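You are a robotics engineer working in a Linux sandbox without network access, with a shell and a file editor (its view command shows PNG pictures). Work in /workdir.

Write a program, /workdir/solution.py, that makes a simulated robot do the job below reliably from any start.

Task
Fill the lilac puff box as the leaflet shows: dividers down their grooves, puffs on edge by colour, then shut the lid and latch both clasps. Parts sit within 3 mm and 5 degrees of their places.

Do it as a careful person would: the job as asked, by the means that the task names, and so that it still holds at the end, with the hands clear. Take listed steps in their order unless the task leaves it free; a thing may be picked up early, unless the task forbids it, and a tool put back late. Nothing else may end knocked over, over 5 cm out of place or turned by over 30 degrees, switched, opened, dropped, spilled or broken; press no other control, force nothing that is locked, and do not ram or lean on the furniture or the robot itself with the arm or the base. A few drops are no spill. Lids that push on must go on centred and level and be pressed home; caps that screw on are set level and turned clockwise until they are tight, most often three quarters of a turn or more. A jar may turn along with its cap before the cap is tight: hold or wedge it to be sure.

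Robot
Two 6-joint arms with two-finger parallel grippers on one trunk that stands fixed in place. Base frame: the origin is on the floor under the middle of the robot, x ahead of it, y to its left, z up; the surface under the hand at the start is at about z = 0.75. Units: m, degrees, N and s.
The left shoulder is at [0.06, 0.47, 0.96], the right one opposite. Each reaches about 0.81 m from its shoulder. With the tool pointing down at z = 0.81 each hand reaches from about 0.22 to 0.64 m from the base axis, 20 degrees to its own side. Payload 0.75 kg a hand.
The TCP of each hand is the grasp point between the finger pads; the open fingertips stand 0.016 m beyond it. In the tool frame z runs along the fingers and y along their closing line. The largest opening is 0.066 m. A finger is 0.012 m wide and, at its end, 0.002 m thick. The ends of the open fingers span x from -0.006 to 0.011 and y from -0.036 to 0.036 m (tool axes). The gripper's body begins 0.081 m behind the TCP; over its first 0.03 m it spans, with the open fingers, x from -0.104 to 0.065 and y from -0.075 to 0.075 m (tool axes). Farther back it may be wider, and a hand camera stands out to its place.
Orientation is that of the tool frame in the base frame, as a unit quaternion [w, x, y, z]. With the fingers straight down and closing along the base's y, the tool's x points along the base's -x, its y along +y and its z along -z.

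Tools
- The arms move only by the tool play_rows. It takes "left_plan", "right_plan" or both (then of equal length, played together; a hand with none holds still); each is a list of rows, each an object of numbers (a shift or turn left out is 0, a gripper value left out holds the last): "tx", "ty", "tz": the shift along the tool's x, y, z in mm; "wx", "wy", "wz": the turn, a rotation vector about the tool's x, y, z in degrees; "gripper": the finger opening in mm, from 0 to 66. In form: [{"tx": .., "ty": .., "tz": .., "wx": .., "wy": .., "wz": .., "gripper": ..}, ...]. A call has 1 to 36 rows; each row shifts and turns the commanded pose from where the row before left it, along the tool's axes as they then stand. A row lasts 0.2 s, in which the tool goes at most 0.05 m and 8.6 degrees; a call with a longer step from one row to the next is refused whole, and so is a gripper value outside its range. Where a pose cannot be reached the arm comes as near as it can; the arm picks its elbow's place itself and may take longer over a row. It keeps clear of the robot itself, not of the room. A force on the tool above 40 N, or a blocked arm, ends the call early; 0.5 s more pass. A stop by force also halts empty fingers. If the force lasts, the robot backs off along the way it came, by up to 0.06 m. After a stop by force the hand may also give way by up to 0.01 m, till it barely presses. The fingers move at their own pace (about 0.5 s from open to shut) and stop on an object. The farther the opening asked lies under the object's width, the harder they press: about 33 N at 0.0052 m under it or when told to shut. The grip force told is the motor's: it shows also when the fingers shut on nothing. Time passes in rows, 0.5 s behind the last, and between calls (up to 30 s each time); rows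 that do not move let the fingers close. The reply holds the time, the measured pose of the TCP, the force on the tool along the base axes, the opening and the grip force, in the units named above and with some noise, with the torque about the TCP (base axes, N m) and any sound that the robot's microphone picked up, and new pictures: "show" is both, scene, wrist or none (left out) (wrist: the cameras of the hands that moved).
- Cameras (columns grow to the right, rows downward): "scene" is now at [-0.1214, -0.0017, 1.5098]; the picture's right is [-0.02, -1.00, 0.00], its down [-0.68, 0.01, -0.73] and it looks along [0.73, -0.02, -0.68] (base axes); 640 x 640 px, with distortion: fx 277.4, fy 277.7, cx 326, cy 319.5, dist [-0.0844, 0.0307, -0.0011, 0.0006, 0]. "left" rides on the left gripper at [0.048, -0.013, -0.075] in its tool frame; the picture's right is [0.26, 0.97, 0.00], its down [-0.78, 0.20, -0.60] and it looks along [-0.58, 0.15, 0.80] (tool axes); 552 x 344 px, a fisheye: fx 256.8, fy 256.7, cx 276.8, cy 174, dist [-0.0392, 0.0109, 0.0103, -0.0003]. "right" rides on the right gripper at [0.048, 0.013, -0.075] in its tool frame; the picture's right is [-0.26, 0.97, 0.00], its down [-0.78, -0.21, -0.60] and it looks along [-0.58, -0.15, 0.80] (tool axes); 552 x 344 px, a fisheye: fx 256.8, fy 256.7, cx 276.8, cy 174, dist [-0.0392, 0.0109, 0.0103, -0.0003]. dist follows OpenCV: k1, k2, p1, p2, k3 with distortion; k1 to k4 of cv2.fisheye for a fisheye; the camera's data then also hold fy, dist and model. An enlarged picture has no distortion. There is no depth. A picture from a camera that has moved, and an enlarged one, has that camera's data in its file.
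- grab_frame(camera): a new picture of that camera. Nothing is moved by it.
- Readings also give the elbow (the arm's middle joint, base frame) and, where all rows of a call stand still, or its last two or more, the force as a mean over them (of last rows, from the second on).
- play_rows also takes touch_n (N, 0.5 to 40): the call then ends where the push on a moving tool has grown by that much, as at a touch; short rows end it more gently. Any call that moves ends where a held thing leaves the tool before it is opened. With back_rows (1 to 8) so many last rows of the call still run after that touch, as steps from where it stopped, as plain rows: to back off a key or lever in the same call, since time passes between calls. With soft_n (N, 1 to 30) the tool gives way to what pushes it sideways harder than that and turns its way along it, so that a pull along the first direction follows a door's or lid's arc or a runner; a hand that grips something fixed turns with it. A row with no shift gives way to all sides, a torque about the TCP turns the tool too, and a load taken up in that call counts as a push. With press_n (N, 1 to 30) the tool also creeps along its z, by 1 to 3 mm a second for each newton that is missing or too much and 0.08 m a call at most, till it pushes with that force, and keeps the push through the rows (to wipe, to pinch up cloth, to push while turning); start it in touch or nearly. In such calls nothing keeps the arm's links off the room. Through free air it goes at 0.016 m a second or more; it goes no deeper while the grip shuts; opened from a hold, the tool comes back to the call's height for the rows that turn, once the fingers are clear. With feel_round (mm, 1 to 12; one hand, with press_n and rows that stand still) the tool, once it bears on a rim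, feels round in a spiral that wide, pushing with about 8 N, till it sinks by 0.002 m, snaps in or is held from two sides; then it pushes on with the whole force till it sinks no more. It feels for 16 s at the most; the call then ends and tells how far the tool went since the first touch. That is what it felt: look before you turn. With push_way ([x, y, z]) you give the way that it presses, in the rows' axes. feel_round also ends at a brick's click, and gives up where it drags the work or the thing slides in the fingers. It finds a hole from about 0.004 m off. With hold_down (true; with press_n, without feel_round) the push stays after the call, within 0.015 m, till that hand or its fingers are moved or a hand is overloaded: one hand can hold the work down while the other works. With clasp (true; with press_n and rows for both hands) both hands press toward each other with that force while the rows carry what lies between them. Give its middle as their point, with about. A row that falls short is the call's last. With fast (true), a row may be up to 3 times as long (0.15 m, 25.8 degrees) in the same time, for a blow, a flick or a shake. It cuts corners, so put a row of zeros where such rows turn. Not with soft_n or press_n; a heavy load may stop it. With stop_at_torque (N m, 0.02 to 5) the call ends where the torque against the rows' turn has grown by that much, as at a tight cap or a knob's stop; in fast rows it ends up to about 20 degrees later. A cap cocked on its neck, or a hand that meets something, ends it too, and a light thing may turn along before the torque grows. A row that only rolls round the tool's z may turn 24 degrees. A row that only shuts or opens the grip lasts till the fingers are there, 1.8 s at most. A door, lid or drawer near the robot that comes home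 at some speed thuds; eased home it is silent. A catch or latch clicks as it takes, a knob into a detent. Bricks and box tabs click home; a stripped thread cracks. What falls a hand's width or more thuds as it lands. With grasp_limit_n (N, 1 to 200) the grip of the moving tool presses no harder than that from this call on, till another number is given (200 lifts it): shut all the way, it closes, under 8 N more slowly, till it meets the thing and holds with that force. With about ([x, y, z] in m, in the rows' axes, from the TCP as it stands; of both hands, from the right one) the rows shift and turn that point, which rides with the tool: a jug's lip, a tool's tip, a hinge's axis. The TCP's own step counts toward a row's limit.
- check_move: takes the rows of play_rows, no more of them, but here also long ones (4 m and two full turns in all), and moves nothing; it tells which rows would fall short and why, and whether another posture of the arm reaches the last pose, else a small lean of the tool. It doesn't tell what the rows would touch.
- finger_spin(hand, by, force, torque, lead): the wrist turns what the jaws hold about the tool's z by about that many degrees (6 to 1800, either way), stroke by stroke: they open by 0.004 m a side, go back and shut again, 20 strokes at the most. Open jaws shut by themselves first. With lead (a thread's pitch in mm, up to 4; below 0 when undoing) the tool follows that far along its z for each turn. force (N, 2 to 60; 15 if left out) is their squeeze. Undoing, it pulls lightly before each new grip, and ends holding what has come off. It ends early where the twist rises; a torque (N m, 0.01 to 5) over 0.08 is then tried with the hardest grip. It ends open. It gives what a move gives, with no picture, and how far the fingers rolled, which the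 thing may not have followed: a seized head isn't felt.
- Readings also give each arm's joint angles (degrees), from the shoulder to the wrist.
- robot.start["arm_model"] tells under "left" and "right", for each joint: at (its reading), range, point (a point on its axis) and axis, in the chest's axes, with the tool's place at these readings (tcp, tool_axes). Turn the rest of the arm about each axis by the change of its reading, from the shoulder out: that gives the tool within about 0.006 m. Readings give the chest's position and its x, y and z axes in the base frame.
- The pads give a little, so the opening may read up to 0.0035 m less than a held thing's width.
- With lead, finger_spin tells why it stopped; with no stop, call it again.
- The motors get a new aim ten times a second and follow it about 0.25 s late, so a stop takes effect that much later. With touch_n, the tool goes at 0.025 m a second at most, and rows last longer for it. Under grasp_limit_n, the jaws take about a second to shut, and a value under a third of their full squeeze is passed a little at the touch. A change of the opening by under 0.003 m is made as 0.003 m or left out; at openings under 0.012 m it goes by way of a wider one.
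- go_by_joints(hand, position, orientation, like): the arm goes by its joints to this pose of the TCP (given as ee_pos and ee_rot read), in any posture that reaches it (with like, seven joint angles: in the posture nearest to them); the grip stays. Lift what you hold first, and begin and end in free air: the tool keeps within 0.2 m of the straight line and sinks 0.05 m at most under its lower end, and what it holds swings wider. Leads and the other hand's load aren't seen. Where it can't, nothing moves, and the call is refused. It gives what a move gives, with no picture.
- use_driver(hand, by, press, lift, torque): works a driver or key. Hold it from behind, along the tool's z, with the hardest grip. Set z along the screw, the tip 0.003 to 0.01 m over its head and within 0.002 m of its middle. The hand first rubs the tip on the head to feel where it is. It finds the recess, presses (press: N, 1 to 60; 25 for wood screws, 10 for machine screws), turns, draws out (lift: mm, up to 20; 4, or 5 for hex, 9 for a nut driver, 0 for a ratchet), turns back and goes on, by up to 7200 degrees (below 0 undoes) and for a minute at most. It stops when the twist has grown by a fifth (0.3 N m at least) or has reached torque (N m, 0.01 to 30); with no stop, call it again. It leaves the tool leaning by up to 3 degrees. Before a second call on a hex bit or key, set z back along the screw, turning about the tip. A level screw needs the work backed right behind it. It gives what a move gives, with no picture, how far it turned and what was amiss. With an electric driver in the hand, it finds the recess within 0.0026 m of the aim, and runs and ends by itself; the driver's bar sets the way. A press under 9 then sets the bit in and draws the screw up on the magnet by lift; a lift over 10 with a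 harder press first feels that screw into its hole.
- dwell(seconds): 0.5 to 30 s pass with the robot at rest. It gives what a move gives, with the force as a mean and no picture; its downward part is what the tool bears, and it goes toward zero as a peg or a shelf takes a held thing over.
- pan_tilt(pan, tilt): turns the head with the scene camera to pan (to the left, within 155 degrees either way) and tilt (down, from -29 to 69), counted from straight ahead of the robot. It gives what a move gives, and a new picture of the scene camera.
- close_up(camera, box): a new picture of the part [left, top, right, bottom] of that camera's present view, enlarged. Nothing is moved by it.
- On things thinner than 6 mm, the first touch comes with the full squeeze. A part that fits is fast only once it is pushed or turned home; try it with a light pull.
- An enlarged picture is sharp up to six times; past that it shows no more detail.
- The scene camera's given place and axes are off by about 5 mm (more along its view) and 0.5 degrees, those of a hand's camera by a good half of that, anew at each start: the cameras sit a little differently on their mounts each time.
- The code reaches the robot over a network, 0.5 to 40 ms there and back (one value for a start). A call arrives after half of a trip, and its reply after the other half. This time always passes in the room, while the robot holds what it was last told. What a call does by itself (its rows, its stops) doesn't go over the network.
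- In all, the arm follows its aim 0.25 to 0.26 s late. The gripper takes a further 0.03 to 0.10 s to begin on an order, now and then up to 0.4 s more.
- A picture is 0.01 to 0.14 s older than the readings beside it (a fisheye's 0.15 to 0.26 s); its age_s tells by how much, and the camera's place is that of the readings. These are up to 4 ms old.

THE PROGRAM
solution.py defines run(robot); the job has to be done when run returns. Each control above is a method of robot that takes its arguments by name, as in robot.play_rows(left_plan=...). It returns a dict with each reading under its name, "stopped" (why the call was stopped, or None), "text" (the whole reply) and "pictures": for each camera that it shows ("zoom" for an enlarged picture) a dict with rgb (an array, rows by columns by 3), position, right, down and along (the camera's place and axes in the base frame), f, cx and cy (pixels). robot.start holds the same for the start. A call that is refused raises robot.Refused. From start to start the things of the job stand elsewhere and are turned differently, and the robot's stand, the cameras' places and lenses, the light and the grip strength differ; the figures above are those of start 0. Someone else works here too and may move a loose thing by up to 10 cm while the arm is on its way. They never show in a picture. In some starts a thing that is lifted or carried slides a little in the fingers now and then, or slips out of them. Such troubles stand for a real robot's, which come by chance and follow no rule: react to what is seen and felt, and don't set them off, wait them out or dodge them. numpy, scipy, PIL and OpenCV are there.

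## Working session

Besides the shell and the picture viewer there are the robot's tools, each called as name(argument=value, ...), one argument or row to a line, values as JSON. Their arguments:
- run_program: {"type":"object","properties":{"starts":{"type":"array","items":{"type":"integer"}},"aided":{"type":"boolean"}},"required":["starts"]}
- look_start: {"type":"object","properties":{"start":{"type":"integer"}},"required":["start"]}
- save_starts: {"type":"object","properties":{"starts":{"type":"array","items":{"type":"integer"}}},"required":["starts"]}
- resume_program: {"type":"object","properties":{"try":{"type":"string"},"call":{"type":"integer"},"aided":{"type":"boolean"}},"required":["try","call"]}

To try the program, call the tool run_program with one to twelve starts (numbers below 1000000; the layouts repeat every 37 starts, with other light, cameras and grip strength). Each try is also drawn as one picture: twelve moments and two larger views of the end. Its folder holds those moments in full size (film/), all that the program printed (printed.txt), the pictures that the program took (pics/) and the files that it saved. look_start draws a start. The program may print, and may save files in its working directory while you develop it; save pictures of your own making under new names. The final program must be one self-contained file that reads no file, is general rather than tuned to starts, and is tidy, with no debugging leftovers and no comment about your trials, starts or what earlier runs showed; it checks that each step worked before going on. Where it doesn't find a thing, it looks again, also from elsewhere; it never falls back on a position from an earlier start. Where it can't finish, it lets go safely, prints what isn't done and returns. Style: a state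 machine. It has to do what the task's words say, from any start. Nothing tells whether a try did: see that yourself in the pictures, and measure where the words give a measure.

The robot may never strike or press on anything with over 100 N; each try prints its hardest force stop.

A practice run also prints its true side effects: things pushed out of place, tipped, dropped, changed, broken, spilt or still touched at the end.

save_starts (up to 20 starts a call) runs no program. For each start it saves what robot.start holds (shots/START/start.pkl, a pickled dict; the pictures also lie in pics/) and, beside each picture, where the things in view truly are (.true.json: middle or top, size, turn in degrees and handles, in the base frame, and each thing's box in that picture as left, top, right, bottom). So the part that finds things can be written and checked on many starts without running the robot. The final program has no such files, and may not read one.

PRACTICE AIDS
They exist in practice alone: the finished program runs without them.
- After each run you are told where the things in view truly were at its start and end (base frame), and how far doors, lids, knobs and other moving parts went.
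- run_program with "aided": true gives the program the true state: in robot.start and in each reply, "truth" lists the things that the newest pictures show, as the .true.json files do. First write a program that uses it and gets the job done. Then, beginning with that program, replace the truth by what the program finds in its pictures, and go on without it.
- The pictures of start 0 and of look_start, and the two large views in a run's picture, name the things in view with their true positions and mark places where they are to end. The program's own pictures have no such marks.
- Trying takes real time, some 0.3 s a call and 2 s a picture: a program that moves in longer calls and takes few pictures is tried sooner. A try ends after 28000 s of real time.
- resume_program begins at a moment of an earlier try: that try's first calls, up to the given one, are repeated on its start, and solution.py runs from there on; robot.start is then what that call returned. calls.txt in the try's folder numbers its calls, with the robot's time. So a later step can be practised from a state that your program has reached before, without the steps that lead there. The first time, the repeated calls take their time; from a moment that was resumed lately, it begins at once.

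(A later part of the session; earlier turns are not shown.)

```bash
cd /workdir && cat src/arm.py && cat src/track.py
```

```text
# ---------------------------------------------------------------- one arm

STILL = {'tx': 0.0}
RIM_SQUEEZE = 8
EDGE_SQUEEZE = 14


class Trouble(Exception):
    """A step did not work out; the text says what was seen."""


class Strayed(Trouble):
    """A part is not where it should be; place is where it was last known, or where it was laid on purpose."""

    def __init__(self, part, place, how, laid=False):
        super().__init__('the %s %s' % (part.name, how))
        self.part, self.place, self.laid, self.searched = part, place, laid, []


def quaternion_pose(position, q):
    return pose(Rot.from_quat([q[1], q[2], q[3], q[0]]).as_matrix(), position)


def row_of(move):
    values = np.r_[1000 * move[:3, 3], np.degrees(to_vec(move)[3:])]
    return dict(zip(('tx', 'ty', 'tz', 'wx', 'wy', 'wz'), map(float, values)))


def nominal_mount(name):
    s = SIDE[name]
    along = unit([-0.5768, 0.1527 * s, 0.8025])
    right = unit([0.2562 * s, 0.9666, 0.0])
    right = unit(right - along * (right @ along))
    return pose(np.column_stack([right, np.cross(along, right), along]), [0.0483, -0.0128 * s, -0.0742])


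def lead(q, sense):
    """How far the command has to lie ahead of joints that move in the given sense, for weight and friction."""
    load = 1.6 * (UPPER_ARM[0] * np.cos(q[1]) + UPPER_ARM[1] * np.sin(q[1])) + FOREARM * np.sin(q[1] + q[2]) - 0.4
    sag = np.array([0, -0.8 - 1.7 * load, -0.5, 0, -0.05, 0])
    return np.radians(sag + sense * np.array([0.25, 0.53 + load, 0.37, 0.11, 0.08, 0.24]))


def with_lead(goal, start):
    return goal + lead(goal, np.clip((goal - start) / np.radians(0.06), -1, 1))


class Arm:
    """Keeps the commanded joints and the calibration of one arm."""

    def __init__(self, robot, name):
        self.robot, self.name = robot, name
        self.mount = nominal_mount(name)
        self.base, self.offset, self.offsets, self.clicks = np.eye(4), np.zeros(6), {}, 0
        self.cast = self.part = self.held = None
        self.by_rim, self.trust = False, 0.0
        self.lens = View(robot.start['pictures'][name])
        self.read(robot.start)
        self.lose_track()

    def lose_track(self):
        self.command = self.q + lead(self.q, 0)
        self.unsure = np.full(6, np.radians(1.0) ** 2)

    def keep_track(self, start, last):
        """Corrects the reckoned command by where the joints have come to rest; last began the move's final leg."""
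        moved = self.q - last
        stuck = np.abs(moved) < np.radians(0.2)
        ahead = np.clip(self.command - self.q, lead(self.q, -1), lead(self.q, 1))
        ahead = np.where(stuck, ahead, lead(self.q, np.sign(moved)))
        self.unsure += np.radians(0.03) ** 2 + (0.004 * np.abs(self.q - start).max()) ** 2
        gain = self.unsure / (self.unsure + np.radians(np.where(stuck, 0.3, 0.17)) ** 2)
        self.command = self.command + gain * (self.q + ahead - self.command)
        self.unsure *= 1 - gain * ~stuck

    def read(self, reply):
        n = self.name
        self.reply = reply
        self.clicks += 'click' in str(reply.get('heard'))
        self.width, self.squeeze = reply[n + '_gripper_width'], reply[n + '_gripper_force']
        self.force = np.array(reply.get(n + '_mean force', reply[n + '_force']), float)
        q = np.radians(np.array(reply[n + '_joint angles'], float)[[0, 1, 3, 4, 5, 6]])
        q[[0, 3, 5]] *= -SIDE[n]
        turned = quaternion_pose((0, 0, 0), reply[n + '_ee_rot'])

        def misfit(q):
            T = forward(n, q)
            elbow = shoulder(n) + rot('z', np.degrees(q[0])) @ rot('y', np.degrees(q[1])) @ [UPPER_ARM[0], 0, UPPER_ARM[1]]
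            return np.r_[T[:3, 3] - reply[n + '_ee_pos'], elbow - reply[n + '_elbow'], 0.05 * to_vec(inv(turned) @ T)[3:]]

        r, J = slopes(misfit, q)
        self.q = q - np.linalg.solve(J.T @ J + 0.06 ** 2 * np.eye(6), J.T @ r)

    @property
    def tool(self):
        """Where the tool truly is, as far as the pictures have shown."""
        return self.tool_at(self.q)

    def tool_at(self, q):
        return self.base @ forward(self.name, q + self.offset)

    def reach(self, T):
        return wrist_reach(self.name, inv(self.base) @ T)

    def strain(self, *poses):
        return max(strain_of(self.name, inv(self.base) @ T) for T in poses)

    def joints_for(self, T):
        q = inverse(self.name, inv(self.base) @ T)
        if self.reach(T) > 0.603 or np.any(q < JOINT_LOW) or np.any(q > JOINT_HIGH):
            raise Trouble('the %s arm cannot reach %s' % (self.name, T[:3, 3].round(3)))
        return q - self.offset

    def rows_to(self, joints, step, spin=6.0):
        """Rows that lead the command through the given joint angles."""
        rows, q0 = [], self.command
        for q1 in joints:
            n = 1
            while True:
                path = [forward(self.name, q0 + (q1 - q0) * k / n) for k in range(n + 1)]
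                moves = np.array([to_vec(inv(a) @ b) for a, b in zip(path, path[1:])])
                excess = max(np.linalg.norm(moves[:, :3], axis=1).max() / step,
                             np.degrees(np.linalg.norm(moves[:, 3:], axis=1).max()) / spin)
                if excess <= 1:
                    break
                n = max(n + 1, int(n * excess))
            rows += [row_of(from_vec(move)) for move in moves]
            q0 = q1
        return rows

    def send(self, rows, **options):
        """Plays rows; a stop or an emptied grip is a trouble."""
        self.read(self.robot.play_rows(**{self.name + '_plan': rows}, **options))
        stopped = self.reply['stopped']
        if stopped:
            self.recover()
        self.check_hold()
        if stopped:
            raise Trouble('the %s arm was stopped: %s' % (self.name, stopped))

    def wait(self, seconds):
        self.read(self.robot.dwell(seconds=seconds))

    def recover(self):
        self.wait(0.5)
        self.lose_track()

    def check_hold(self):
        if self.part and self.width < (WIDE if self.by_rim else self.part.thinnest):
            part, self.part = self.part, None
            raise Strayed(part, self.tool @ self.held, 'has left the fingers')

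    def play(self, path, step, spin):
        """Leads the joints along a path that begins where they are."""
        commands = [with_lead(path[1], path[0]) - path[1] + path[0]] + [with_lead(b, a) for a, b in zip(path, path[1:])]
        rows = self.rows_to(commands, step, spin) + [STILL] * 2
        for k in range(0, len(rows), 36):
            self.send(rows[k:k + 36])
        if np.abs(self.q - path[-1]).max() > np.radians(15):
            raise Trouble('the %s arm has not followed its path' % self.name)
        self.command = commands[-1]
        self.keep_track(path[0], path[-2])

    def travel(self, *poses):
        """A quick move by the joints through free air, with its middle lifted where it would sag."""
        path = [self.q]
        for goal in map(self.joints_for, poses):
            first, middle, last = (self.tool_at(q) @ TIP for q in (path[-1], (path[-1] + goal) / 2, goal))
            sag = min(first[2, 3], last[2, 3]) - middle[2, 3]
            if sag > 0.005:
                with suppress(Trouble):
                    path.append(self.joints_for(shift(z=sag) @ middle @ inv(TIP)))
            path.append(goal)
        self.play(path, 0.04, 8.0)

    def glide(self, *goals, step=0.01):
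        """A slow move in straight lines."""
        path, start = [self.q], self.tool
        for goal in goals:
            way = to_vec(inv(start) @ goal)
            count = int(np.ceil(max(np.linalg.norm(way[:3]) / 0.025, np.linalg.norm(way[3:]) / 0.1, 1e-3)))
            path += [self.joints_for(start @ from_vec(way * k / count)) for k in range(1, count + 1)]
            start = goal
        self.play(path, step, 4.0)

    def rise(self, height):
        """Takes the fingertips straight up to a height over the table, drawing in where the reach ends."""
        goal = shift(z=TABLE + height - (self.tool @ TIP)[2, 3]) @ self.tool
        if goal[2, 3] > self.tool[2, 3] + 0.005:
            while self.reach(goal) > 0.597:
                goal = pose(p=0.002 * unit(shoulder(self.name) - goal[:3, 3])) @ goal
            self.glide(goal, step=0.02)

    def off_by(self, goal):
        """How far the fingertips, or the part that they hold, are from a goal; height counts less."""
        point = self.held if self.part else TIP
        way = ((self.tool @ point)[:3, 3] - (goal @ point)[:3, 3]) * [1, 1, 0.4]
        return float(np.hypot(np.linalg.norm(way), 0.03 * np.linalg.norm(to_vec(inv(self.tool) @ goal)[3:])))

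    def settle(self, goal, within, tries=4):
        """Closes in on a goal, unless something holds the hand back."""
        for _ in range(tries):
            before = self.off_by(goal)
            if before > within:
                self.glide(goal)
            if self.off_by(goal) > max(0.003, 0.8 * before):
                break

    def short_of(self, goal):
        """How far the fingertips have stayed behind a goal, along their own way."""
        return float((inv(self.tool @ TIP) @ goal @ TIP)[2, 3])

    def ease(self, *rows, **options):
        """Takes the strain off the joints, so that they stay at rest through the rows that follow."""
        eased = self.q + lead(self.q, 0)
        self.send(self.rows_to([eased], 0.04, 8.0) + list(rows), **options)
        self.command = eased

    def grip(self, opening, **options):
        self.ease({'gripper': 1000.0 * opening}, **options)

    def take(self, part, place, thickest=None):
        """Shuts the fingers on the faces of a part that stands at a place; tells whether they hold it, and it alone."""
        thickest = thickest or part.thickest
        self.grip(0.0, grasp_limit_n=200)
        if self.width > thickest:
            self.wait(0.5)
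        if part.thinnest <= self.width <= thickest:
            held = inv(self.tool) @ place
            self.part, self.by_rim = part, False
            self.held = pose(rot('y', np.degrees(np.arctan2(held[0, 2], held[2, 2]))), held[:3, 3] * [1, 0, 1])
            if isinstance(part, Puff):
                part.narrow, part.squash, part.covering = 1.0, self.width / (2 * PUFF_SHAPE[2]), None
        return self.part is not None

    def take_by_rim(self, part, place):
        """Shuts the fingers lightly across a puff; its held frame then has x along their closing line."""
        self.grip(0.0, grasp_limit_n=RIM_SQUEEZE)
        self.wait(1.5)
        if WIDE < self.width < 0.057:
            held = inv(self.tool) @ place
            axis = unit(held[:3, 1] * [1, 0, 1])
            self.part, self.by_rim = part, True
            self.held = pose(np.column_stack([(0, 1, 0), axis, np.cross((0, 1, 0), axis)]), held[:3, 3] * [1, 0, 1])
            part.narrow = min((self.width + 0.002) / (2 * PUFF_RADIUS), 1.0)
        return self.part is not None

    def take_by_edges(self, part, place):
        """Shuts the fingers across a lying plate while their tips bear on what it lies on."""
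        self.glide(self.tool @ shift(z=0.008), step=0.003)
        self.send([{'gripper': 0.0}, STILL], grasp_limit_n=EDGE_SQUEEZE)
        self.wait(1.5)
        if 0.05 < self.width < 0.057:
            self.part, self.by_rim, self.held = part, True, inv(self.tool) @ place
            self.held[1, 3] = 0
        return self.part is not None

    def release(self, opening):
        self.part = None
        self.grip(opening)

    def picture(self, half=0.95, down=-0.55, right=0.0):
        """An undistorted picture round a direction of the hand's camera."""
        ends = self.lens.pixels([[right - half, down, 1], [right + half, down, 1]])
        row = np.clip(ends[:, 1].mean(), 8, self.lens.h - 8)
        box = [max(ends[0, 0], 0), row - 6, min(ends[1, 0], self.lens.w), row + 6]
        reply = self.robot.close_up(camera=self.name, box=[int(round(v)) for v in box])
        return View(reply['pictures']['zoom'], self.cast)

    def picture_of(self, T, half):
        x, y, z = (inv(self.tool @ self.mount) @ T)[:3, 3]
        way = np.clip(np.array([y, x]) / max(z, 0.03), -1.2, 1.2)
        aim = np.clip(way, -0.7, 0.7)
        return self.picture(half + np.abs(way - aim).max(), *aim)

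    def calibrate(self, view):
        """Finds the camera's place on the hand from the fingertips' outline."""
        def edges(view, T, reach):
            return find_steps(view, -view.grey, T, finger_lines(inv(T)[:3, 3], self.width), reach, 0.08)

        nominal = nominal_mount(self.name)
        fit = Fit(view, edges, lambda x: inv(nominal @ from_vec(x)), np.repeat([0.003, 0.005], 3), 24)
        if fit.share > 0.7:
            self.mount = inv(fit.T)
        return fit.share > 0.7

    def head_for(self, thing):
        """Takes up the joint errors that were last seen at a thing."""
        self.offset = self.offsets.get(thing.name, self.offset)

    def locate(self, thing, view, wide=False):
        """Fits a thing on the table and this arm's joint errors to a picture; tells whether it fitted.
        The errors turn the hand by some degrees, but hardly shift it: at first sight the base takes up that shift."""
        def base(x):
            return self.base if self.offsets else pose(p=(self.tool - self.tool_at(self.q + x[:6]))[:3, 3] * [1, 1, 0])

        def place(x):
            return inv(base(x) @ forward(self.name, self.q + self.offset + x[:6]) @ self.mount) @ thing.pose @ planar(x[6:])

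        doubt = (0.15, 0.5) if thing.name in self.offsets else (0.3, 1.2) if self.offsets else (0.3, 3.0)
        sigma = np.r_[np.radians(np.repeat(doubt, 3)), (0.012, 0.012, 0.04) if wide else (0.003, 0.003, 0.01)]
        starts = [None] + [search(view, thing, place, sigma, 4000)[0] for _ in range(2 * wide)]
        fit = max((Fit(view, thing.edges, place, sigma, np.ceil((0.13 if wide else 0.08) * view.f[0]), start) for start in starts),
                  key=lambda fit: fit.share * min(fit.count, 40))
        if fit.share < (0.45 if wide else 0.38) or fit.count < (40 if wide else 20):
            return False
        if self.cast is None:
            self.cast = view.white
        self.base = base(fit.x)
        self.offset = self.offsets[thing.name] = self.offset + fit.x[:6]
        thing.pose, thing.seen = thing.pose @ planar(fit.x[6:]), True
        if isinstance(thing, Box):
            view.box = fit.T
        return True

    def inspect(self, view):
        """Fits the pose of the held part to a picture; trust is then 1, or else the share of it that showed as expected."""
        part, self.trust = self.part, 0.0
        pads = pose(p=inv(self.held)[:3, 3] * [1, 0, 1]) @ shift(z=-0.009)
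        for scale, share in ((1, 0.6), (3.5, 0.66)):
            fit = Fit(view, part.edges, lambda x: inv(self.mount) @ self.held @ pads @ form(part, x) @ inv(pads),
                      part.play * scale, np.ceil(0.04 * scale * view.f[0]))
            self.trust = self.trust or fit.share * min(fit.count / 16, 1)
            if fit.share >= share and fit.count >= 15:
                self.held = self.held @ pads @ from_vec(fit.x) @ inv(pads)
                part.play, self.trust = part.later_play, 1.0
                break

    def spot(self, part, guesses, view, sigma, wide=None):
        """The pose of a part that fits a picture best, sought near some guesses, or as wide round them; or None."""
        seen = inv(self.tool @ self.mount)
        if wide is not None:
            guesses = roam(view, seen, part, guesses, wide)
        best, most = None, 0.45
        for guess in guesses:
            fit = Fit(view, part.edges, lambda x: seen @ guess @ form(part, x), sigma,
                      np.ceil(2.5 * sigma[:3].max() / max((seen @ guess)[2, 3], 0.05) * view.f[0] + 3))
            if fit.share > most and fit.count >= 15:
                best, most = guess @ from_vec(fit.x), fit.share
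        return best

# ---------------------------------------------------------------- fitting line models to pictures

RANDOM = np.random.default_rng(0)


def sample(image, uv, border=np.nan):
    uv = np.asarray(uv, np.float32)
    flat = uv.reshape(uv.shape[0], -1, 2)
    out = cv2.remap(image, flat[..., 0], flat[..., 1], cv2.INTER_LINEAR,
                    borderMode=cv2.BORDER_CONSTANT, borderValue=(border,) * 4)
    return out.reshape(uv.shape[:-1] + image.shape[2:])


def line_points(a, b, spacing):
    """Points along a straight piece, each with the piece's direction."""
    a, b = np.asarray(a, float), np.asarray(b, float)
    n = max(1, int(round(np.linalg.norm(b - a) / spacing)))
    s = (np.arange(n)[:, None] + 0.5) / n
    return np.hstack([a + s * (b - a), np.tile(unit(b - a), (n, 1))])


def profiles(view, image, points, tangents, reach, step=0.5, along=2.0):
    """Picture values across model lines (camera frame): pixels, normals, offsets, values."""
    uv = view.pixels(points)
    t = unit(view.pixels(points + 1e-4 * tangents) - uv + 1e-9)
    n = np.column_stack([-t[:, 1], t[:, 0]])
    offsets = np.arange(-reach, reach + step / 2, step)
    grid = uv[:, None] + offsets[None, :, None] * n[:, None]
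    values = np.mean([sample(image, grid + s * along * t[:, None]) for s in (-1, -0.5, 0, 0.5, 1)], 0)
    return uv, n, offsets, values


def window_mean(values, offsets, low, high):
    """Means of each profile over [offset + low, offset + high]; low and high are per profile."""
    step = offsets[1] - offsets[0]
    bad = np.isnan(values)
    stack = np.dstack([np.cumsum(np.where(bad, 0, values), 1), np.cumsum(bad, 1)]).astype(np.float32)
    rows = np.arange(len(values))[:, None] + np.zeros(len(offsets))

    def at(d):
        return sample(stack, np.dstack([np.arange(len(offsets)) - 0.5 + d[:, None] / step, rows]))

    total = at(high) - at(low)
    return np.where(total[..., 1] < 0.01, total[..., 0] * step / (high - low)[:, None], np.nan)


def find_ridges(view, image, T, lines, width, reach, faint):
    """How well a bright line shows at each distance from the model's lines."""
    points, tangents = apply(T, lines[:, :3]), lines[:, 3:6] @ T[:3, :3].T
    w = np.clip(width * view.f[0] / np.maximum(points[:, 2], 0.02), 1.5, 30)
    side = np.maximum(w / 2, 1.5)
    uv, n, offsets, values = profiles(view, image, points, tangents, np.ceil(reach + w.max() + 3))
    middle = window_mean(values, offsets, -w / 2, w / 2)
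    before = window_mean(values, offsets, -w / 2 - side, -w / 2)
    after = window_mean(values, offsets, w / 2, w / 2 + side)
    score = np.sqrt(np.clip(middle - before, 0, None) * np.clip(middle - after, 0, None))
    return evidence(lines, uv, n, score[:, np.abs(offsets) <= reach] / faint)


def find_steps(view, image, T, lines, reach, faint):
    """How much the value rises toward the side that columns 6 to 8 name; of colours, how much they differ."""
    points, tangents = apply(T, lines[:, :3]), lines[:, 3:6] @ T[:3, :3].T
    uv, n, offsets, values = profiles(view, image, points, tangents, np.ceil(reach + 5))
    w = np.full(len(points), 2.0)
    rises = [window_mean(v, offsets, 0 * w, w) - window_mean(v, offsets, -w, 0 * w)
             for v in np.atleast_3d(values).transpose(2, 0, 1)]
    if image.ndim == 3:
        score = np.linalg.norm(rises, axis=0)
    else:
        inward = view.pixels(points + 1e-4 * lines[:, 6:9] @ T[:3, :3].T) - uv
        score = rises[0] * np.sign(np.sum(inward * n, 1))[:, None]
    return evidence(lines, uv, n, score[:, np.abs(offsets) <= reach] / faint)


def evidence(lines, uv, n, score):
    """A row for each model point in view: the point, its pixel, its normal, then scores by half pixels."""
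    rows = np.column_stack([lines[:, :3], uv, n, np.clip(np.nan_to_num(score), 0, None)])
    return rows[np.isfinite(score[:, score.shape[1] // 2])]


def best_peaks(rows):
    """A row for each model point: the point, the pixel of its best peak, the normal, a weight."""
    score = rows[:, 7:]
    offsets = (np.arange(score.shape[1]) - score.shape[1] // 2) / 2
    inner = score[:, 1:-1]
    peak = (inner >= score[:, :-2]) & (inner > score[:, 2:])
    k = np.argmax(peak * inner * (1 - 0.3 * (offsets[1:-1] / offsets[-1]) ** 2), 1) + 1
    i = np.arange(len(score))
    a, b, c = score[i, k - 1], score[i, k], score[i, k + 1]
    found = peak[i, k - 1] & (b > 1)
    place = found * (offsets[k] + 0.25 * (a - c) / np.minimum(a - 2 * b + c, -1e-9))
    return np.column_stack([rows[:, :3], rows[:, 3:5] + place[:, None] * rows[:, 5:7], rows[:, 5:7],
                            found * np.clip(b / 4, 0, 1)])


def misses(view, T, found):
    return np.sum((view.pixels(apply(T, found[:, :3])) - found[:, 3:5]) * found[:, 5:7], 1)


def slopes(function, x):
    value = function(x)
    return value, np.stack([(function(x + 1e-6 * e) - value) / 1e-6 for e in np.eye(len(x))], -1)


def draw_steps(J, sigma, spread, count):
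    """Random steps, the first of them zero, that move a model's pixels by about spread."""
    cover = np.linalg.inv(J.T @ J * (3 / len(J) / spread ** 2) + np.diag(1 / sigma ** 2))
    steps = RANDOM.normal(size=(count, len(sigma))) @ np.linalg.cholesky(cover).T
    steps[0] = 0
    return steps


class Fit:
    """Fits numbers x, known to within sigma, so that a model at place(x) meets its edges in a view."""

    def __init__(self, view, edges, place, sigma, reach, start=None):
        self.view, self.edges, self.place, self.sigma = view, edges, place, sigma
        self.x = np.zeros(len(sigma)) if start is None else start
        while reach > 4:
            self.scan(reach)
            reach = np.ceil(reach / 2.5)
        for reach in (4, 3, 2.5):
            self.refine(reach)
        self.T = place(self.x)
        self.met = (np.abs(misses(view, self.T, self.found)) < 1.0) & (self.found[:, 7] > 0)
        self.count = int(self.met.sum())
        self.share = self.count / max(len(self.found), 1)

    def scan(self, reach):
        """Draws ever closer rounds of trials that gather the most edge strength."""
        rows = self.edges(self.view, self.place(self.x), reach)
        if len(rows) < 6:
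            return
        J = slopes(lambda x: misses(self.view, self.place(x), rows), self.x)[1]
        strength = np.clip(rows[:, 7:] / 4, 0, 1).astype(np.float32)
        middle, step = strength.shape[1] // 2, np.zeros(len(self.x))
        for spread in reach * np.array([0.5, 0.5, 0.3, 0.2, 0.1, 0.05]):
            scores = cv2.GaussianBlur(strength, (0, 0), 0.5 + spread / 3, sigmaY=1e-3)
            scores[:, [0, -1]] = 0
            trials = step + draw_steps(J, self.sigma, spread, 1500)
            at = np.clip(np.rint(2 * trials @ J.T).astype(int) + middle, 0, 2 * middle)
            gathered = scores[np.arange(len(J)), at].sum(1)
            step = trials[np.argmax(gathered - 0.3 * np.sum(((self.x + trials) / self.sigma) ** 2, 1))]
        self.x = self.x + step

    def refine(self, reach):
        self.found = found = best_peaks(self.edges(self.view, self.place(self.x), reach))
        prior = 1 / (2 * self.sigma) ** 2
        for _ in range(3):
            r, J = slopes(lambda x: misses(self.view, self.place(x), found), self.x)
            w = found[:, 7] / (1 + (r / (reach / 2.5)) ** 2) ** 2
            self.cover = np.linalg.inv(J.T @ (J * w[:, None]) + np.diag(prior))
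            self.x = self.x - self.cover @ (J.T @ (w * r) + prior * self.x)

    def doubt(self, function):
        """The largest standard error of a point that depends on the fitted numbers."""
        J = slopes(function, self.x)[1]
        return float(np.sqrt(np.linalg.eigvalsh(J @ self.cover @ J.T).max()))


def form(part, x):
    """A part as a grip has shaped it, after a small move by six numbers and a change of its thickness by a seventh."""
    return from_vec(x) @ np.diag([part.narrow, part.squash + x[6], 1, 1])


def search(view, thing, place, sigma, count):
    """Draws trials of numbers x for the best cover of a thing's colour patch: x and a score up to 1."""
    colouring = np.nan_to_num(thing.colouring(view) - 0.5).astype(np.float32)
    x = np.zeros(len(sigma))
    for spread in (60, 30, 15, 8, 4):
        points, signs = thing.patch(np.linalg.inv(place(x))[:3, 3])
        uv, J = slopes(lambda x: view.pixels(apply(place(x), points)), x)
        near = np.all(np.abs(uv - [view.w / 2, view.h / 2]) < 0.6 * view.w, 1) & (apply(place(x), points)[:, 2] > 0.03)
        if near.sum() < 10:
            return x, 0.0
        steps = draw_steps(J[near].reshape(-1, len(x)), sigma, spread, count)
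        blurred = cv2.GaussianBlur(colouring, (0, 0), 1 + spread / 15)
        scores = sample(blurred, uv[near] + np.tensordot(steps, J[near], (1, 2)), 0.0) @ signs[near]
        x = x + steps[np.argmax(scores - 0.001 * np.sum(((x + steps) / sigma) ** 2, 1))]
    return x, scores.max()


def roam(view, seen, thing, guesses, sigma):
    """Shifts and turns guessed poses onto a thing's colour patch, and keeps the best few at each height."""
    def moved(guess, x):
        return pose(p=x[:3]) @ guess @ from_vec(np.r_[0, 0, 0, x[3:]])

    levels = {}
    for guess in guesses:
        x, score = search(view, thing, lambda x: seen @ moved(guess, x) @ form(thing, np.zeros(7)), sigma, 1000)
        levels.setdefault(round(guess[2, 3] / 0.02), []).append((score, moved(guess, x)))
    return [T for trials in levels.values() for _, T in sorted(trials, key=lambda trial: -trial[0])[:6]]
```

```bash
cd /workdir && sed -n 1,450p src/job.py
```

```text
# ---------------------------------------------------------------- the job

CRUISE = 0.125
TILTS = range(0, 45, 4)
TRAY_RIBBON = -95.0
MEETING_TILTS = (78, -25)
LOOSE = np.r_[0.003, 0.003, 0.002, np.radians([2, 0.01, 3]), 0.05]
SEATED = np.r_[0.004, 0.002, 0.0004, np.radians([2, 0.01, 2]), 0.05]
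OFFERED = np.r_[0.013, 0.013, 0.009, np.radians([1.5, 0.01, 4])]
OFFERED_ANYHOW = np.r_[0.007, 0.007, 0.007, np.radians([4, 0.01, 4])]
FALLEN = np.r_[0.003, 0.003, 0.003, np.radians([5, 0.01, 5]), 0.03]
ANYHOW = np.r_[0.015, 0.015, 0.005, np.radians([15, 0.01, 15])]
NEARLY = np.r_[0.008, 0.008, 0.004, np.radians([5, 0.01, 5])]
SEEN_NEARER = 0.001
SIGHT_SLOPE = 0.75
PUFF_TOLERANCE = 0.0015
LONE_PUFF = 0.0115
STRADDLE = 0.062
LATCHED = 0.064


class Stuck(Exception):
    """A step has failed too often to go on."""


def raised(T, height):
    """A frame moved straight up or down to a height over the table."""
    return shift(z=TABLE + height - T[2, 3]) @ T


def pinch(P, tilt):
    """The tool pose that holds a puff at P by the top of its faces."""
    return hand_at(P @ shift(z=PUFF_GRIP), tilt)


def effort(arm, tilt, *frames, liked=5):
    """How awkward it is for an arm to work at and above frames with its wrist tilted toward the robot."""
    poses = [hand_at(raised(T, height), tilt) for T in frames for height in (0.04, CRUISE)]
    return ((tilt - liked) / 8) ** 2 + 1000 * arm.strain(*poses)


def easiest(arms, *frames):
    """The arm and the tilt that serve some frames best."""
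    return min(product(arms, TILTS), key=lambda way: effort(*way, *frames))


def straddle(B, k, arm, lean, x, z):
    """The tool pose with one fingertip at x and z before a clasp of a box at B, and the other over its lid."""
    side = SIDE[arm.name]
    return hand_at(B @ shift(x, CLASPS[k] + 0.003 * side, z) @ turn('y', -18) @ shift(STRADDLE / 2) @ turn('z', -90 * side), lean)


def latching(arms, B, k):
    """The least effort of latching a clasp of a box at B, with its arm and lean."""
    ways = [(lean / 10 + 1000 * arm.strain(straddle(B, k, arm, lean, -0.069, 0.116), straddle(B, k, arm, lean, -0.065, 0.047)),
             arm, lean) for arm in (arms if k == 0 else arms[::-1]) for lean in (10, 20, 30, 40)]
    return min(ways, key=lambda way: way[0])


def sighted(eye, T, height):
    """A frame slid along the line of sight to a height over the table."""
    return pose(T[:3, :3], eye + (T[:3, 3] - eye) * (TABLE + height - eye[2]) / (T[2, 3] - eye[2]))


def off_flat(ribbon):
    """The turn about its axis by which a puff misses standing on a flat of its rim."""
    return ribbon % FACET - FACET / 2


class Job:
    """The states are methods, each of which returns the next one."""

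    def __init__(self, robot):
        self.robot = robot
        self.arms = self.left, self.right = Arm(robot, 'left'), Arm(robot, 'right')
        self.box, self.rack, self.tray = Box(), Rack(), Tray()
        self.arm, self.goal = self.left, None
        self.strays, self.doubts, self.first_scene, self.surveyed = [], set(), None, False
        self.attempts = Counter()

    def run(self):
        state = self.begin
        while state:
            try:
                state = state()
            except Stuck as stuck:
                print('Giving up:', stuck)
                state = self.finish
            except (Trouble, self.robot.Refused) as trouble:
                state = self.note(trouble)

    def note(self, trouble):
        print('Trouble:', trouble)
        self.attempts['trouble'] += 1
        if isinstance(trouble, Strayed):
            self.strays.insert(0, trouble)
            self.doubt_puffs(trouble.place, 0.09)
        else:
            self.surveyed = False
        return self.regroup if self.attempts['trouble'] <= 25 else self.finish

    def spend(self, step, limit):
        """Counts an attempt at a step."""
        self.attempts[step] += 1
        if self.attempts[step] > limit:
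            raise Stuck('%s has failed %d times' % (step, limit))
        return self.attempts[step]

    # ------------------------------------------------------------ getting about and looking

    def other(self, arm):
        return self.left if arm is self.right else self.right

    def park(self, arm, far=False):
        rest = shift(0.25, 0.55 * SIDE[arm.name], 1.02) if far else shift(0.3, 0.4 * SIDE[arm.name], 1.0)
        if arm.tool[1, 3] * SIDE[arm.name] < abs(rest[1, 3]) - 0.03 or arm.tool[2, 3] < 0.95:
            arm.rise(CRUISE)
            arm.travel(rest @ DOWN)

    def use(self, arm):
        """Makes an arm the working one and takes the other out of its way."""
        self.arm = arm
        self.park(self.other(arm))
        return arm

    def look(self, thing, half=0.95, needed=True):
        """Updates where a thing and the held part are; returns the picture."""
        view = self.arm.picture(half)
        if not self.arm.locate(thing, view) and needed:
            raise Trouble('the %s is not where it was' % thing.name)
        if self.arm.part:
            self.arm.inspect(view)
        return view

    def approach(self, thing, goal):
        """Brings the hand over a thing, to the tool pose goal(), and looks."""
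        arm = self.arm
        arm.rise(CRUISE)
        arm.head_for(thing)
        if thing.name in arm.offsets:
            arm.travel(goal())
            with suppress(Trouble):
                return self.look(thing)
        self.overlook(thing)
        arm.travel(goal())
        return self.look(thing)

    def head_picture(self, turn_no):
        """A picture of the table with both arms out of the way, from one of three angles."""
        for arm in self.arms:
            self.park(arm, far=True)
        pan, tilt = [(0, 52), (8, 47), (-8, 56)][turn_no % 3]
        scene = View(self.robot.pan_tilt(pan=pan, tilt=tilt)['pictures']['scene'])
        uv = np.clip(scene.project(corners_of((0.2, 0.75), (-0.55, 0.62), (0.78,))), 0, scene.w - 1)
        return View(self.robot.close_up(camera='scene', box=[int(k) for k in (*uv.min(0), *uv.max(0))])['pictures']['zoom'])

    def overlook(self, thing):
        """Finds a thing afresh from high above it."""
        arm, above = self.arm, thing.pose @ shift(z=0.22)
        inward = unit((shoulder(arm.name) - above[:3, 3]) * [1, 1, 0])
        poses = [hand_at(pose(p=d * inward) @ above, tilt) for d in np.arange(0, 0.2, 0.01) for tilt in (10, 0)]
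        arm.rise(CRUISE)
        arm.travel(min(poses, key=lambda T: arm.strain(T)))
        view = arm.picture(1.0, -0.3)
        if not arm.locate(thing, view, wide=True):
            raise Trouble('the %s does not show from above' % thing.name)
        if thing is self.tray and not thing.colours:
            thing.sort_colours(view, arm.tool @ arm.mount)

    # ------------------------------------------------------------ states: beginning, choosing and ending

    def begin(self):
        for arm in self.arms:
            if not arm.calibrate(arm.lens):
                arm.calibrate(View(self.robot.grab_frame(camera=arm.name)['pictures'][arm.name]))
        return self.survey

    def regroup(self):
        """After a trouble: sees what the hands still hold, and frees an empty one from what it may touch."""
        for arm in self.arms:
            arm.recover()
            arm.check_hold()
        for arm in self.arms:
            tips = arm.tool @ TIP
            if tips[2, 3] < TABLE + 0.08:
                self.doubt_puffs(tips, 0.03)
            if not arm.part and arm.squeeze > 2:
                arm.grip(0.066 if arm.width > WIDE else arm.width + 0.01)
            if not arm.part and np.linalg.norm((tips - self.other(arm).tool @ TIP)[:3, 3]) < 0.1:
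                arm.glide(arm.tool @ shift(z=-0.07))
        return self.choose

    def survey(self):
        """Finds the things on the table with the head camera; after a trouble, from another angle each time."""
        scene, things = self.head_picture(self.attempts['trouble']), [self.tray, self.box, self.rack]
        self.first_scene = self.first_scene or scene
        for n, thing in enumerate(things):
            found = find_on_table(scene, thing, things[:n])
            if found is not None and (thing.pose is None or apart(found, thing.pose) > 0.02):
                thing.pose = thing.home = found
                for arm in self.arms:
                    arm.offsets.pop(thing.name, None)
            if thing.pose is None:
                raise Trouble('the %s does not show in the head camera' % thing.name)
        self.surveyed = True
        return self.choose

    def choose(self):
        """Picks the next step of the leaflet."""
        box = self.box
        if not self.surveyed:
            return self.survey
        for arm in self.arms:
            if arm.part:
                self.arm = arm
                return self.seat_divider if isinstance(arm.part, Divider) else self.carry_puff
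        self.strays.sort(key=lambda stray: stray.laid)
        if self.strays and not self.strays[0].laid:
            return self.find_stray
        if self.doubts:
            return self.check_puffs
        if len(box.dividers) < len(GROOVES):
            return self.fetch_divider
        if not box.puffs and not self.attempts['room']:
            return self.make_room
        if self.misplaced():
            return self.lift_misplaced
        if self.strays:
            return self.find_stray
        if len(box.puffs) < len(PLACES):
            return self.fetch_puff
        if box.lid:
            return self.shut_lid
        return self.latch if len(box.latched) < len(CLASPS) else self.finish

    def finish(self):
        """Puts back what a hand still holds, takes the hands clear and tells what is left."""
        for arm in self.arms:
            with suppress(Trouble, self.robot.Refused):
                arm.recover()
                if arm.part:
                    self.put_back(self.use(arm))
            with suppress(Trouble, self.robot.Refused):
                arm.recover()
                self.park(arm)
        box = self.box
        seated = [k for k, T in box.puffs.items() if k not in self.doubts and np.linalg.norm(T[:2, 3]) < 0.003]
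        left = {'dividers to set in': len(GROOVES) - len(box.dividers), 'puffs to set in place': len(PLACES) - len(seated),
                'lid to shut': int(box.lid > 0), 'clasps to latch': len(CLASPS) - len(box.latched)}
        undone = ', '.join('%d %s' % (count, what) for what, count in left.items() if count)
        print('Not done: ' + undone if undone else 'Done: the box is filled, shut and latched.')

    def put_back(self, arm):
        """Sets the held part down over a free slot of the arm's own stand; returns where."""
        stand = self.rack if arm is self.left else self.tray

        def above(way, height):
            return stand.pose @ shift(*stand.slots[way[0]]) @ shift(z=height) @ turn('y', way[1]) @ inv(arm.held)

        def cost(way):
            free = min([0.07] + [apart(above(way, 0) @ arm.held, stray.place) for stray in self.strays])
            return arm.strain(above(way, 0.015), above(way, 0.08)) - free + 1e-5 * abs(way[1]) + (way[0] in stand.full)

        way = min(product(range(len(stand.slots)), (0, -FACET, FACET) if isinstance(arm.part, Puff) else (0,)), key=cost)
        self.approach(stand, lambda: above(way, 0.08))
        arm.glide(above(way, 0.015))
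        arm.settle(above(way, 0.015), 0.0015, 2)
        arm.release(min(arm.width + 0.016, 0.066))
        return arm.tool @ arm.held

    # ------------------------------------------------------------ states: dividers

    def groove(self, k):
        return self.box.pose @ shift(0, GROOVES[k], SEAT_HEIGHT)

    def divider_grip(self, arm, source, k):
        """The least effort of moving a divider into a groove, with its tilt and how far off the middle it grips."""
        return min((effort(arm, tilt, source @ shift(-back), self.groove(k) @ shift(-back), liked=12) + 250 * back, tilt, back)
                   for tilt in TILTS for back in (0, 0.015))

    def fetch_divider(self):
        """Fills the grooves from the right; one that the left arm can't reach well is served by way of a nearer one."""
        box, rack = self.box, self.rack
        k = max(set(range(len(GROOVES))) - box.dividers)
        if box.name not in self.left.offsets:
            self.use(self.left)
            self.overlook(box)
        slot = max(rack.full)

        def cost(j):
            onward = 1 + self.divider_grip(self.right, self.groove(j), k)[0] if j < k else 0
            return onward + (j not in box.dividers) * (1 + self.divider_grip(self.left, rack.pose @ shift(*rack.slots[slot]), j)[0])

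        j = min(range(k, -1, -1), key=cost)
        if j in box.dividers:
            self.use(self.right)
            self.pull_divider(box, shift(0, GROOVES[j], SEAT_HEIGHT), k)
            box.dividers.discard(j)
        else:
            self.use(self.left)
            self.pull_divider(rack, shift(*rack.slots[slot]), j)
            rack.full.discard(slot)
        return self.seat_divider

    def pull_divider(self, thing, slot, k):
        arm, self.goal = self.arm, k
        tilt, back = self.divider_grip(arm, thing.pose @ slot, k)[1:]

        def above(height):
            return hand_at(thing.pose @ slot @ shift(-back, 0, DIVIDER_GRIP + height), tilt)

        arm.grip(0.016)
        self.approach(thing, lambda: above(0.08))
        arm.glide(above(0.032), step=0.02)
        self.look(thing)
        arm.settle(above(0.032), 0.002)
        arm.glide(above(0.0))
        arm.settle(above(0.0), 0.0012)
        if not arm.take(Divider(), thing.pose @ slot):
            arm.grip(0.016)
            raise Trouble('the fingers shut on no divider in the %s' % thing.name)

    def seat_divider(self):
        """The near corner dips in first and draws the box along, so that the far one clears the far rim."""
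        arm, box, k = self.use(self.arm), self.box, self.goal
        self.spend('setting in divider %d' % k, 8)

        def corner_at(x, z, dip=0):
            corner = box.pose @ shift(x, GROOVES[k], z) @ turn('y', -dip)
            return corner @ shift(Divider.half[0], 0, Divider.half[2]) @ inv(arm.held)

        self.approach(box, lambda: corner_at(-0.042, 0.082, 7))
        arm.glide(corner_at(-0.0425, 0.063, 7))
        self.look(box, 0.7)
        arm.settle(corner_at(-0.0425, 0.063, 7), 0.0009)
        arm.glide(corner_at(-0.0448, 0.056, 7), corner_at(-0.0492, 0.0505, 7), step=0.003)
        arm.settle(corner_at(-0.0494, 0.0505, 7), 0.0018, 2)
        log('    drawn', fmt(inv(corner_at(-0.0494, 0.0505, 7) @ arm.held) @ arm.tool @ arm.held))
        arm.glide(corner_at(-0.0494, 0.045, 2.5), step=0.003)
        self.look(box, 0.7, needed=False)
        ends = apply(inv(self.groove(k)) @ arm.tool @ arm.held, corners_of((-0.045, 0.045), (0,), (-Divider.half[2],)))
        log('    ends', ends.ravel() * 1000)
        if arm.trust > 0.38 and np.all(np.abs(ends[:, :2]) < (0.0477, 0.0033)) and ends[:, 2].max() < 0.054 - SEAT_HEIGHT:
            for goal in (corner_at(-0.0463, 0.031), corner_at(-0.0452, 0.008)):
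                arm.glide(goal, step=0.008)
                log('    depth', fmt(inv(goal @ arm.held) @ arm.tool @ arm.held))
                if arm.short_of(goal) > 0.009:
                    break
            else:
                arm.release(0.012)
                return self.check_divider
        arm.rise(CRUISE)
        return self.seat_divider

    def check_divider(self):
        arm, box, k = self.arm, self.box, self.goal
        box.dividers.add(k)
        arm.rise(0.085)
        arm.glide(pose(p=0.06 * SIDE[arm.name] * box.pose[:3, 1]) @ arm.tool, step=0.02)
        offset = box.divider_offset(self.look(box), arm.tool @ arm.mount, k)
        log('    seated', k, offset)
        if offset is None or offset > 0.0034:
            box.dividers.discard(k)
            raise Strayed(Divider(), self.groove(k), 'does not show in its groove')
        return self.choose

    def make_room(self):
        """Slides the box a little by its middle divider, if its clasps lie too near the robot for a hand to get at."""
        box, k = self.box, len(GROOVES) // 2
        self.attempts['room'] += 1

        def cost(B):
            latches = [latching(self.arms, shift(-0.005) @ B, j)[0] for j in range(len(CLASPS))]
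            return max(latches) + 6 * (B is not box.pose) + 50 * np.linalg.norm((B - box.pose)[:3, 3])

        goal = min([box.pose] + [shift(d) @ box.home for d in (0.02, 0.03, 0.04)], key=cost)
        if goal is box.pose:
            return self.choose
        log('ROOM', fmt(inv(box.pose) @ goal), cost(box.pose), cost(goal))
        arm = self.use(easiest(self.arms, self.groove(k), goal)[0])
        self.pull_divider(box, shift(0, GROOVES[k], SEAT_HEIGHT), k)
        arm.glide(shift(z=0.002) @ goal @ inv(box.pose) @ arm.tool, step=0.004)
        moved = arm.tool @ arm.held @ shift(0, -GROOVES[k])
        box.pose = flat_pose(*moved[:2, 3], TABLE, yaw_of(moved))
        arm.release(0.012)
        return self.check_divider

    # ------------------------------------------------------------ states: puffs

    def place(self, k):
        """Where a puff shows to the hands' cameras when it stands in its place."""
        return self.box.pose @ shift(-SEEN_NEARER, 0.995 * PLACES[k][1], SEAT_HEIGHT)

    def placer(self, k):
        """The arm that sets a puff in; the right one spares the hand-over."""
        costs = {arm: min(effort(arm, tilt, self.place(k)) for tilt in TILTS) for arm in self.arms}
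        return self.right if costs[self.right] < costs[self.left] + 3.6 else self.left

    def free_places(self, colour=None):
        """The free places, of one colour if asked, in the order in which they are filled."""
        free = [k for k in range(len(PLACES)) if k not in self.box.puffs and colour in (None, PLACES[k][0])]
        return sorted(free, key=lambda k: (k // 2, k % 2 != (self.placer(k | 1) is self.left)))

    def known_puffs(self):
        """The colours and poses of the puffs that stand in the tray or in the box, or wait their turn beside them."""
        tray = self.tray
        known = [(tray.colours and tray.colours[j], tray.pose @ shift(*tray.slots[j])) for j in tray.full]
        known += [(stray.part.colour, stray.place) for stray in self.strays[1:] if stray.laid]
        return known + [(PLACES[k][0], self.place(k) @ T) for k, T in self.box.puffs.items()]

    def doubt_puffs(self, place, reach):
        self.doubts |= {k for k in self.box.puffs if apart(self.place(k), place) < reach}

    def fetch_puff(self):
        """Takes a puff so turned in the fingers that it will come down on a flat of its rim."""
        arm, tray = self.use(self.right), self.tray
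        arm.grip(0.028)
        if not tray.colours:
            self.overlook(tray)
        k = self.free_places()[0]
        slot = min(j for j in tray.full if tray.colours[j] == PLACES[k][0])
        puff, placer = Puff(PLACES[k][0]), self.placer(k)
        direct = placer is arm
        lag = -off_flat(TRAY_RIBBON - (0 if direct else MEETING_TILTS[0] - MEETING_TILTS[1] - 3.5))

        def place():
            return tray.pose @ shift(*tray.slots[slot])

        ways = [(later + lag + n * FACET, later) for later in range(0, 45, 2) for n in (-2, -1, 0, 1)]
        tilt, later = min((way for way in ways if -10 < way[0] < 45),
                          key=lambda way: effort(arm, way[0], place()) + 2 * effort(placer, way[1], self.place(k)))
        turned = turn('y', later * direct - tilt)

        def above(P, height):
            return shift(z=height) @ pinch(P @ turned, later * direct)

        self.approach(tray, lambda: above(place(), 0.07))
        arm.glide(above(place(), 0.025), step=0.02)
        view = self.look(tray)
        seen = arm.spot(puff, [place()], view, SEATED)
        if seen is None:
            tray.full.discard(slot)
            raise Strayed(puff, place(), 'does not show in its slot')
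        P = pose(place()[:3, :3], seen[:3, 3])
        arm.glide(above(P, 0.0))
        arm.settle(above(P, 0.0), 0.0015)
        tray.full.discard(slot)
        if not arm.take(puff, P @ turned):
            arm.grip(0.028)
```

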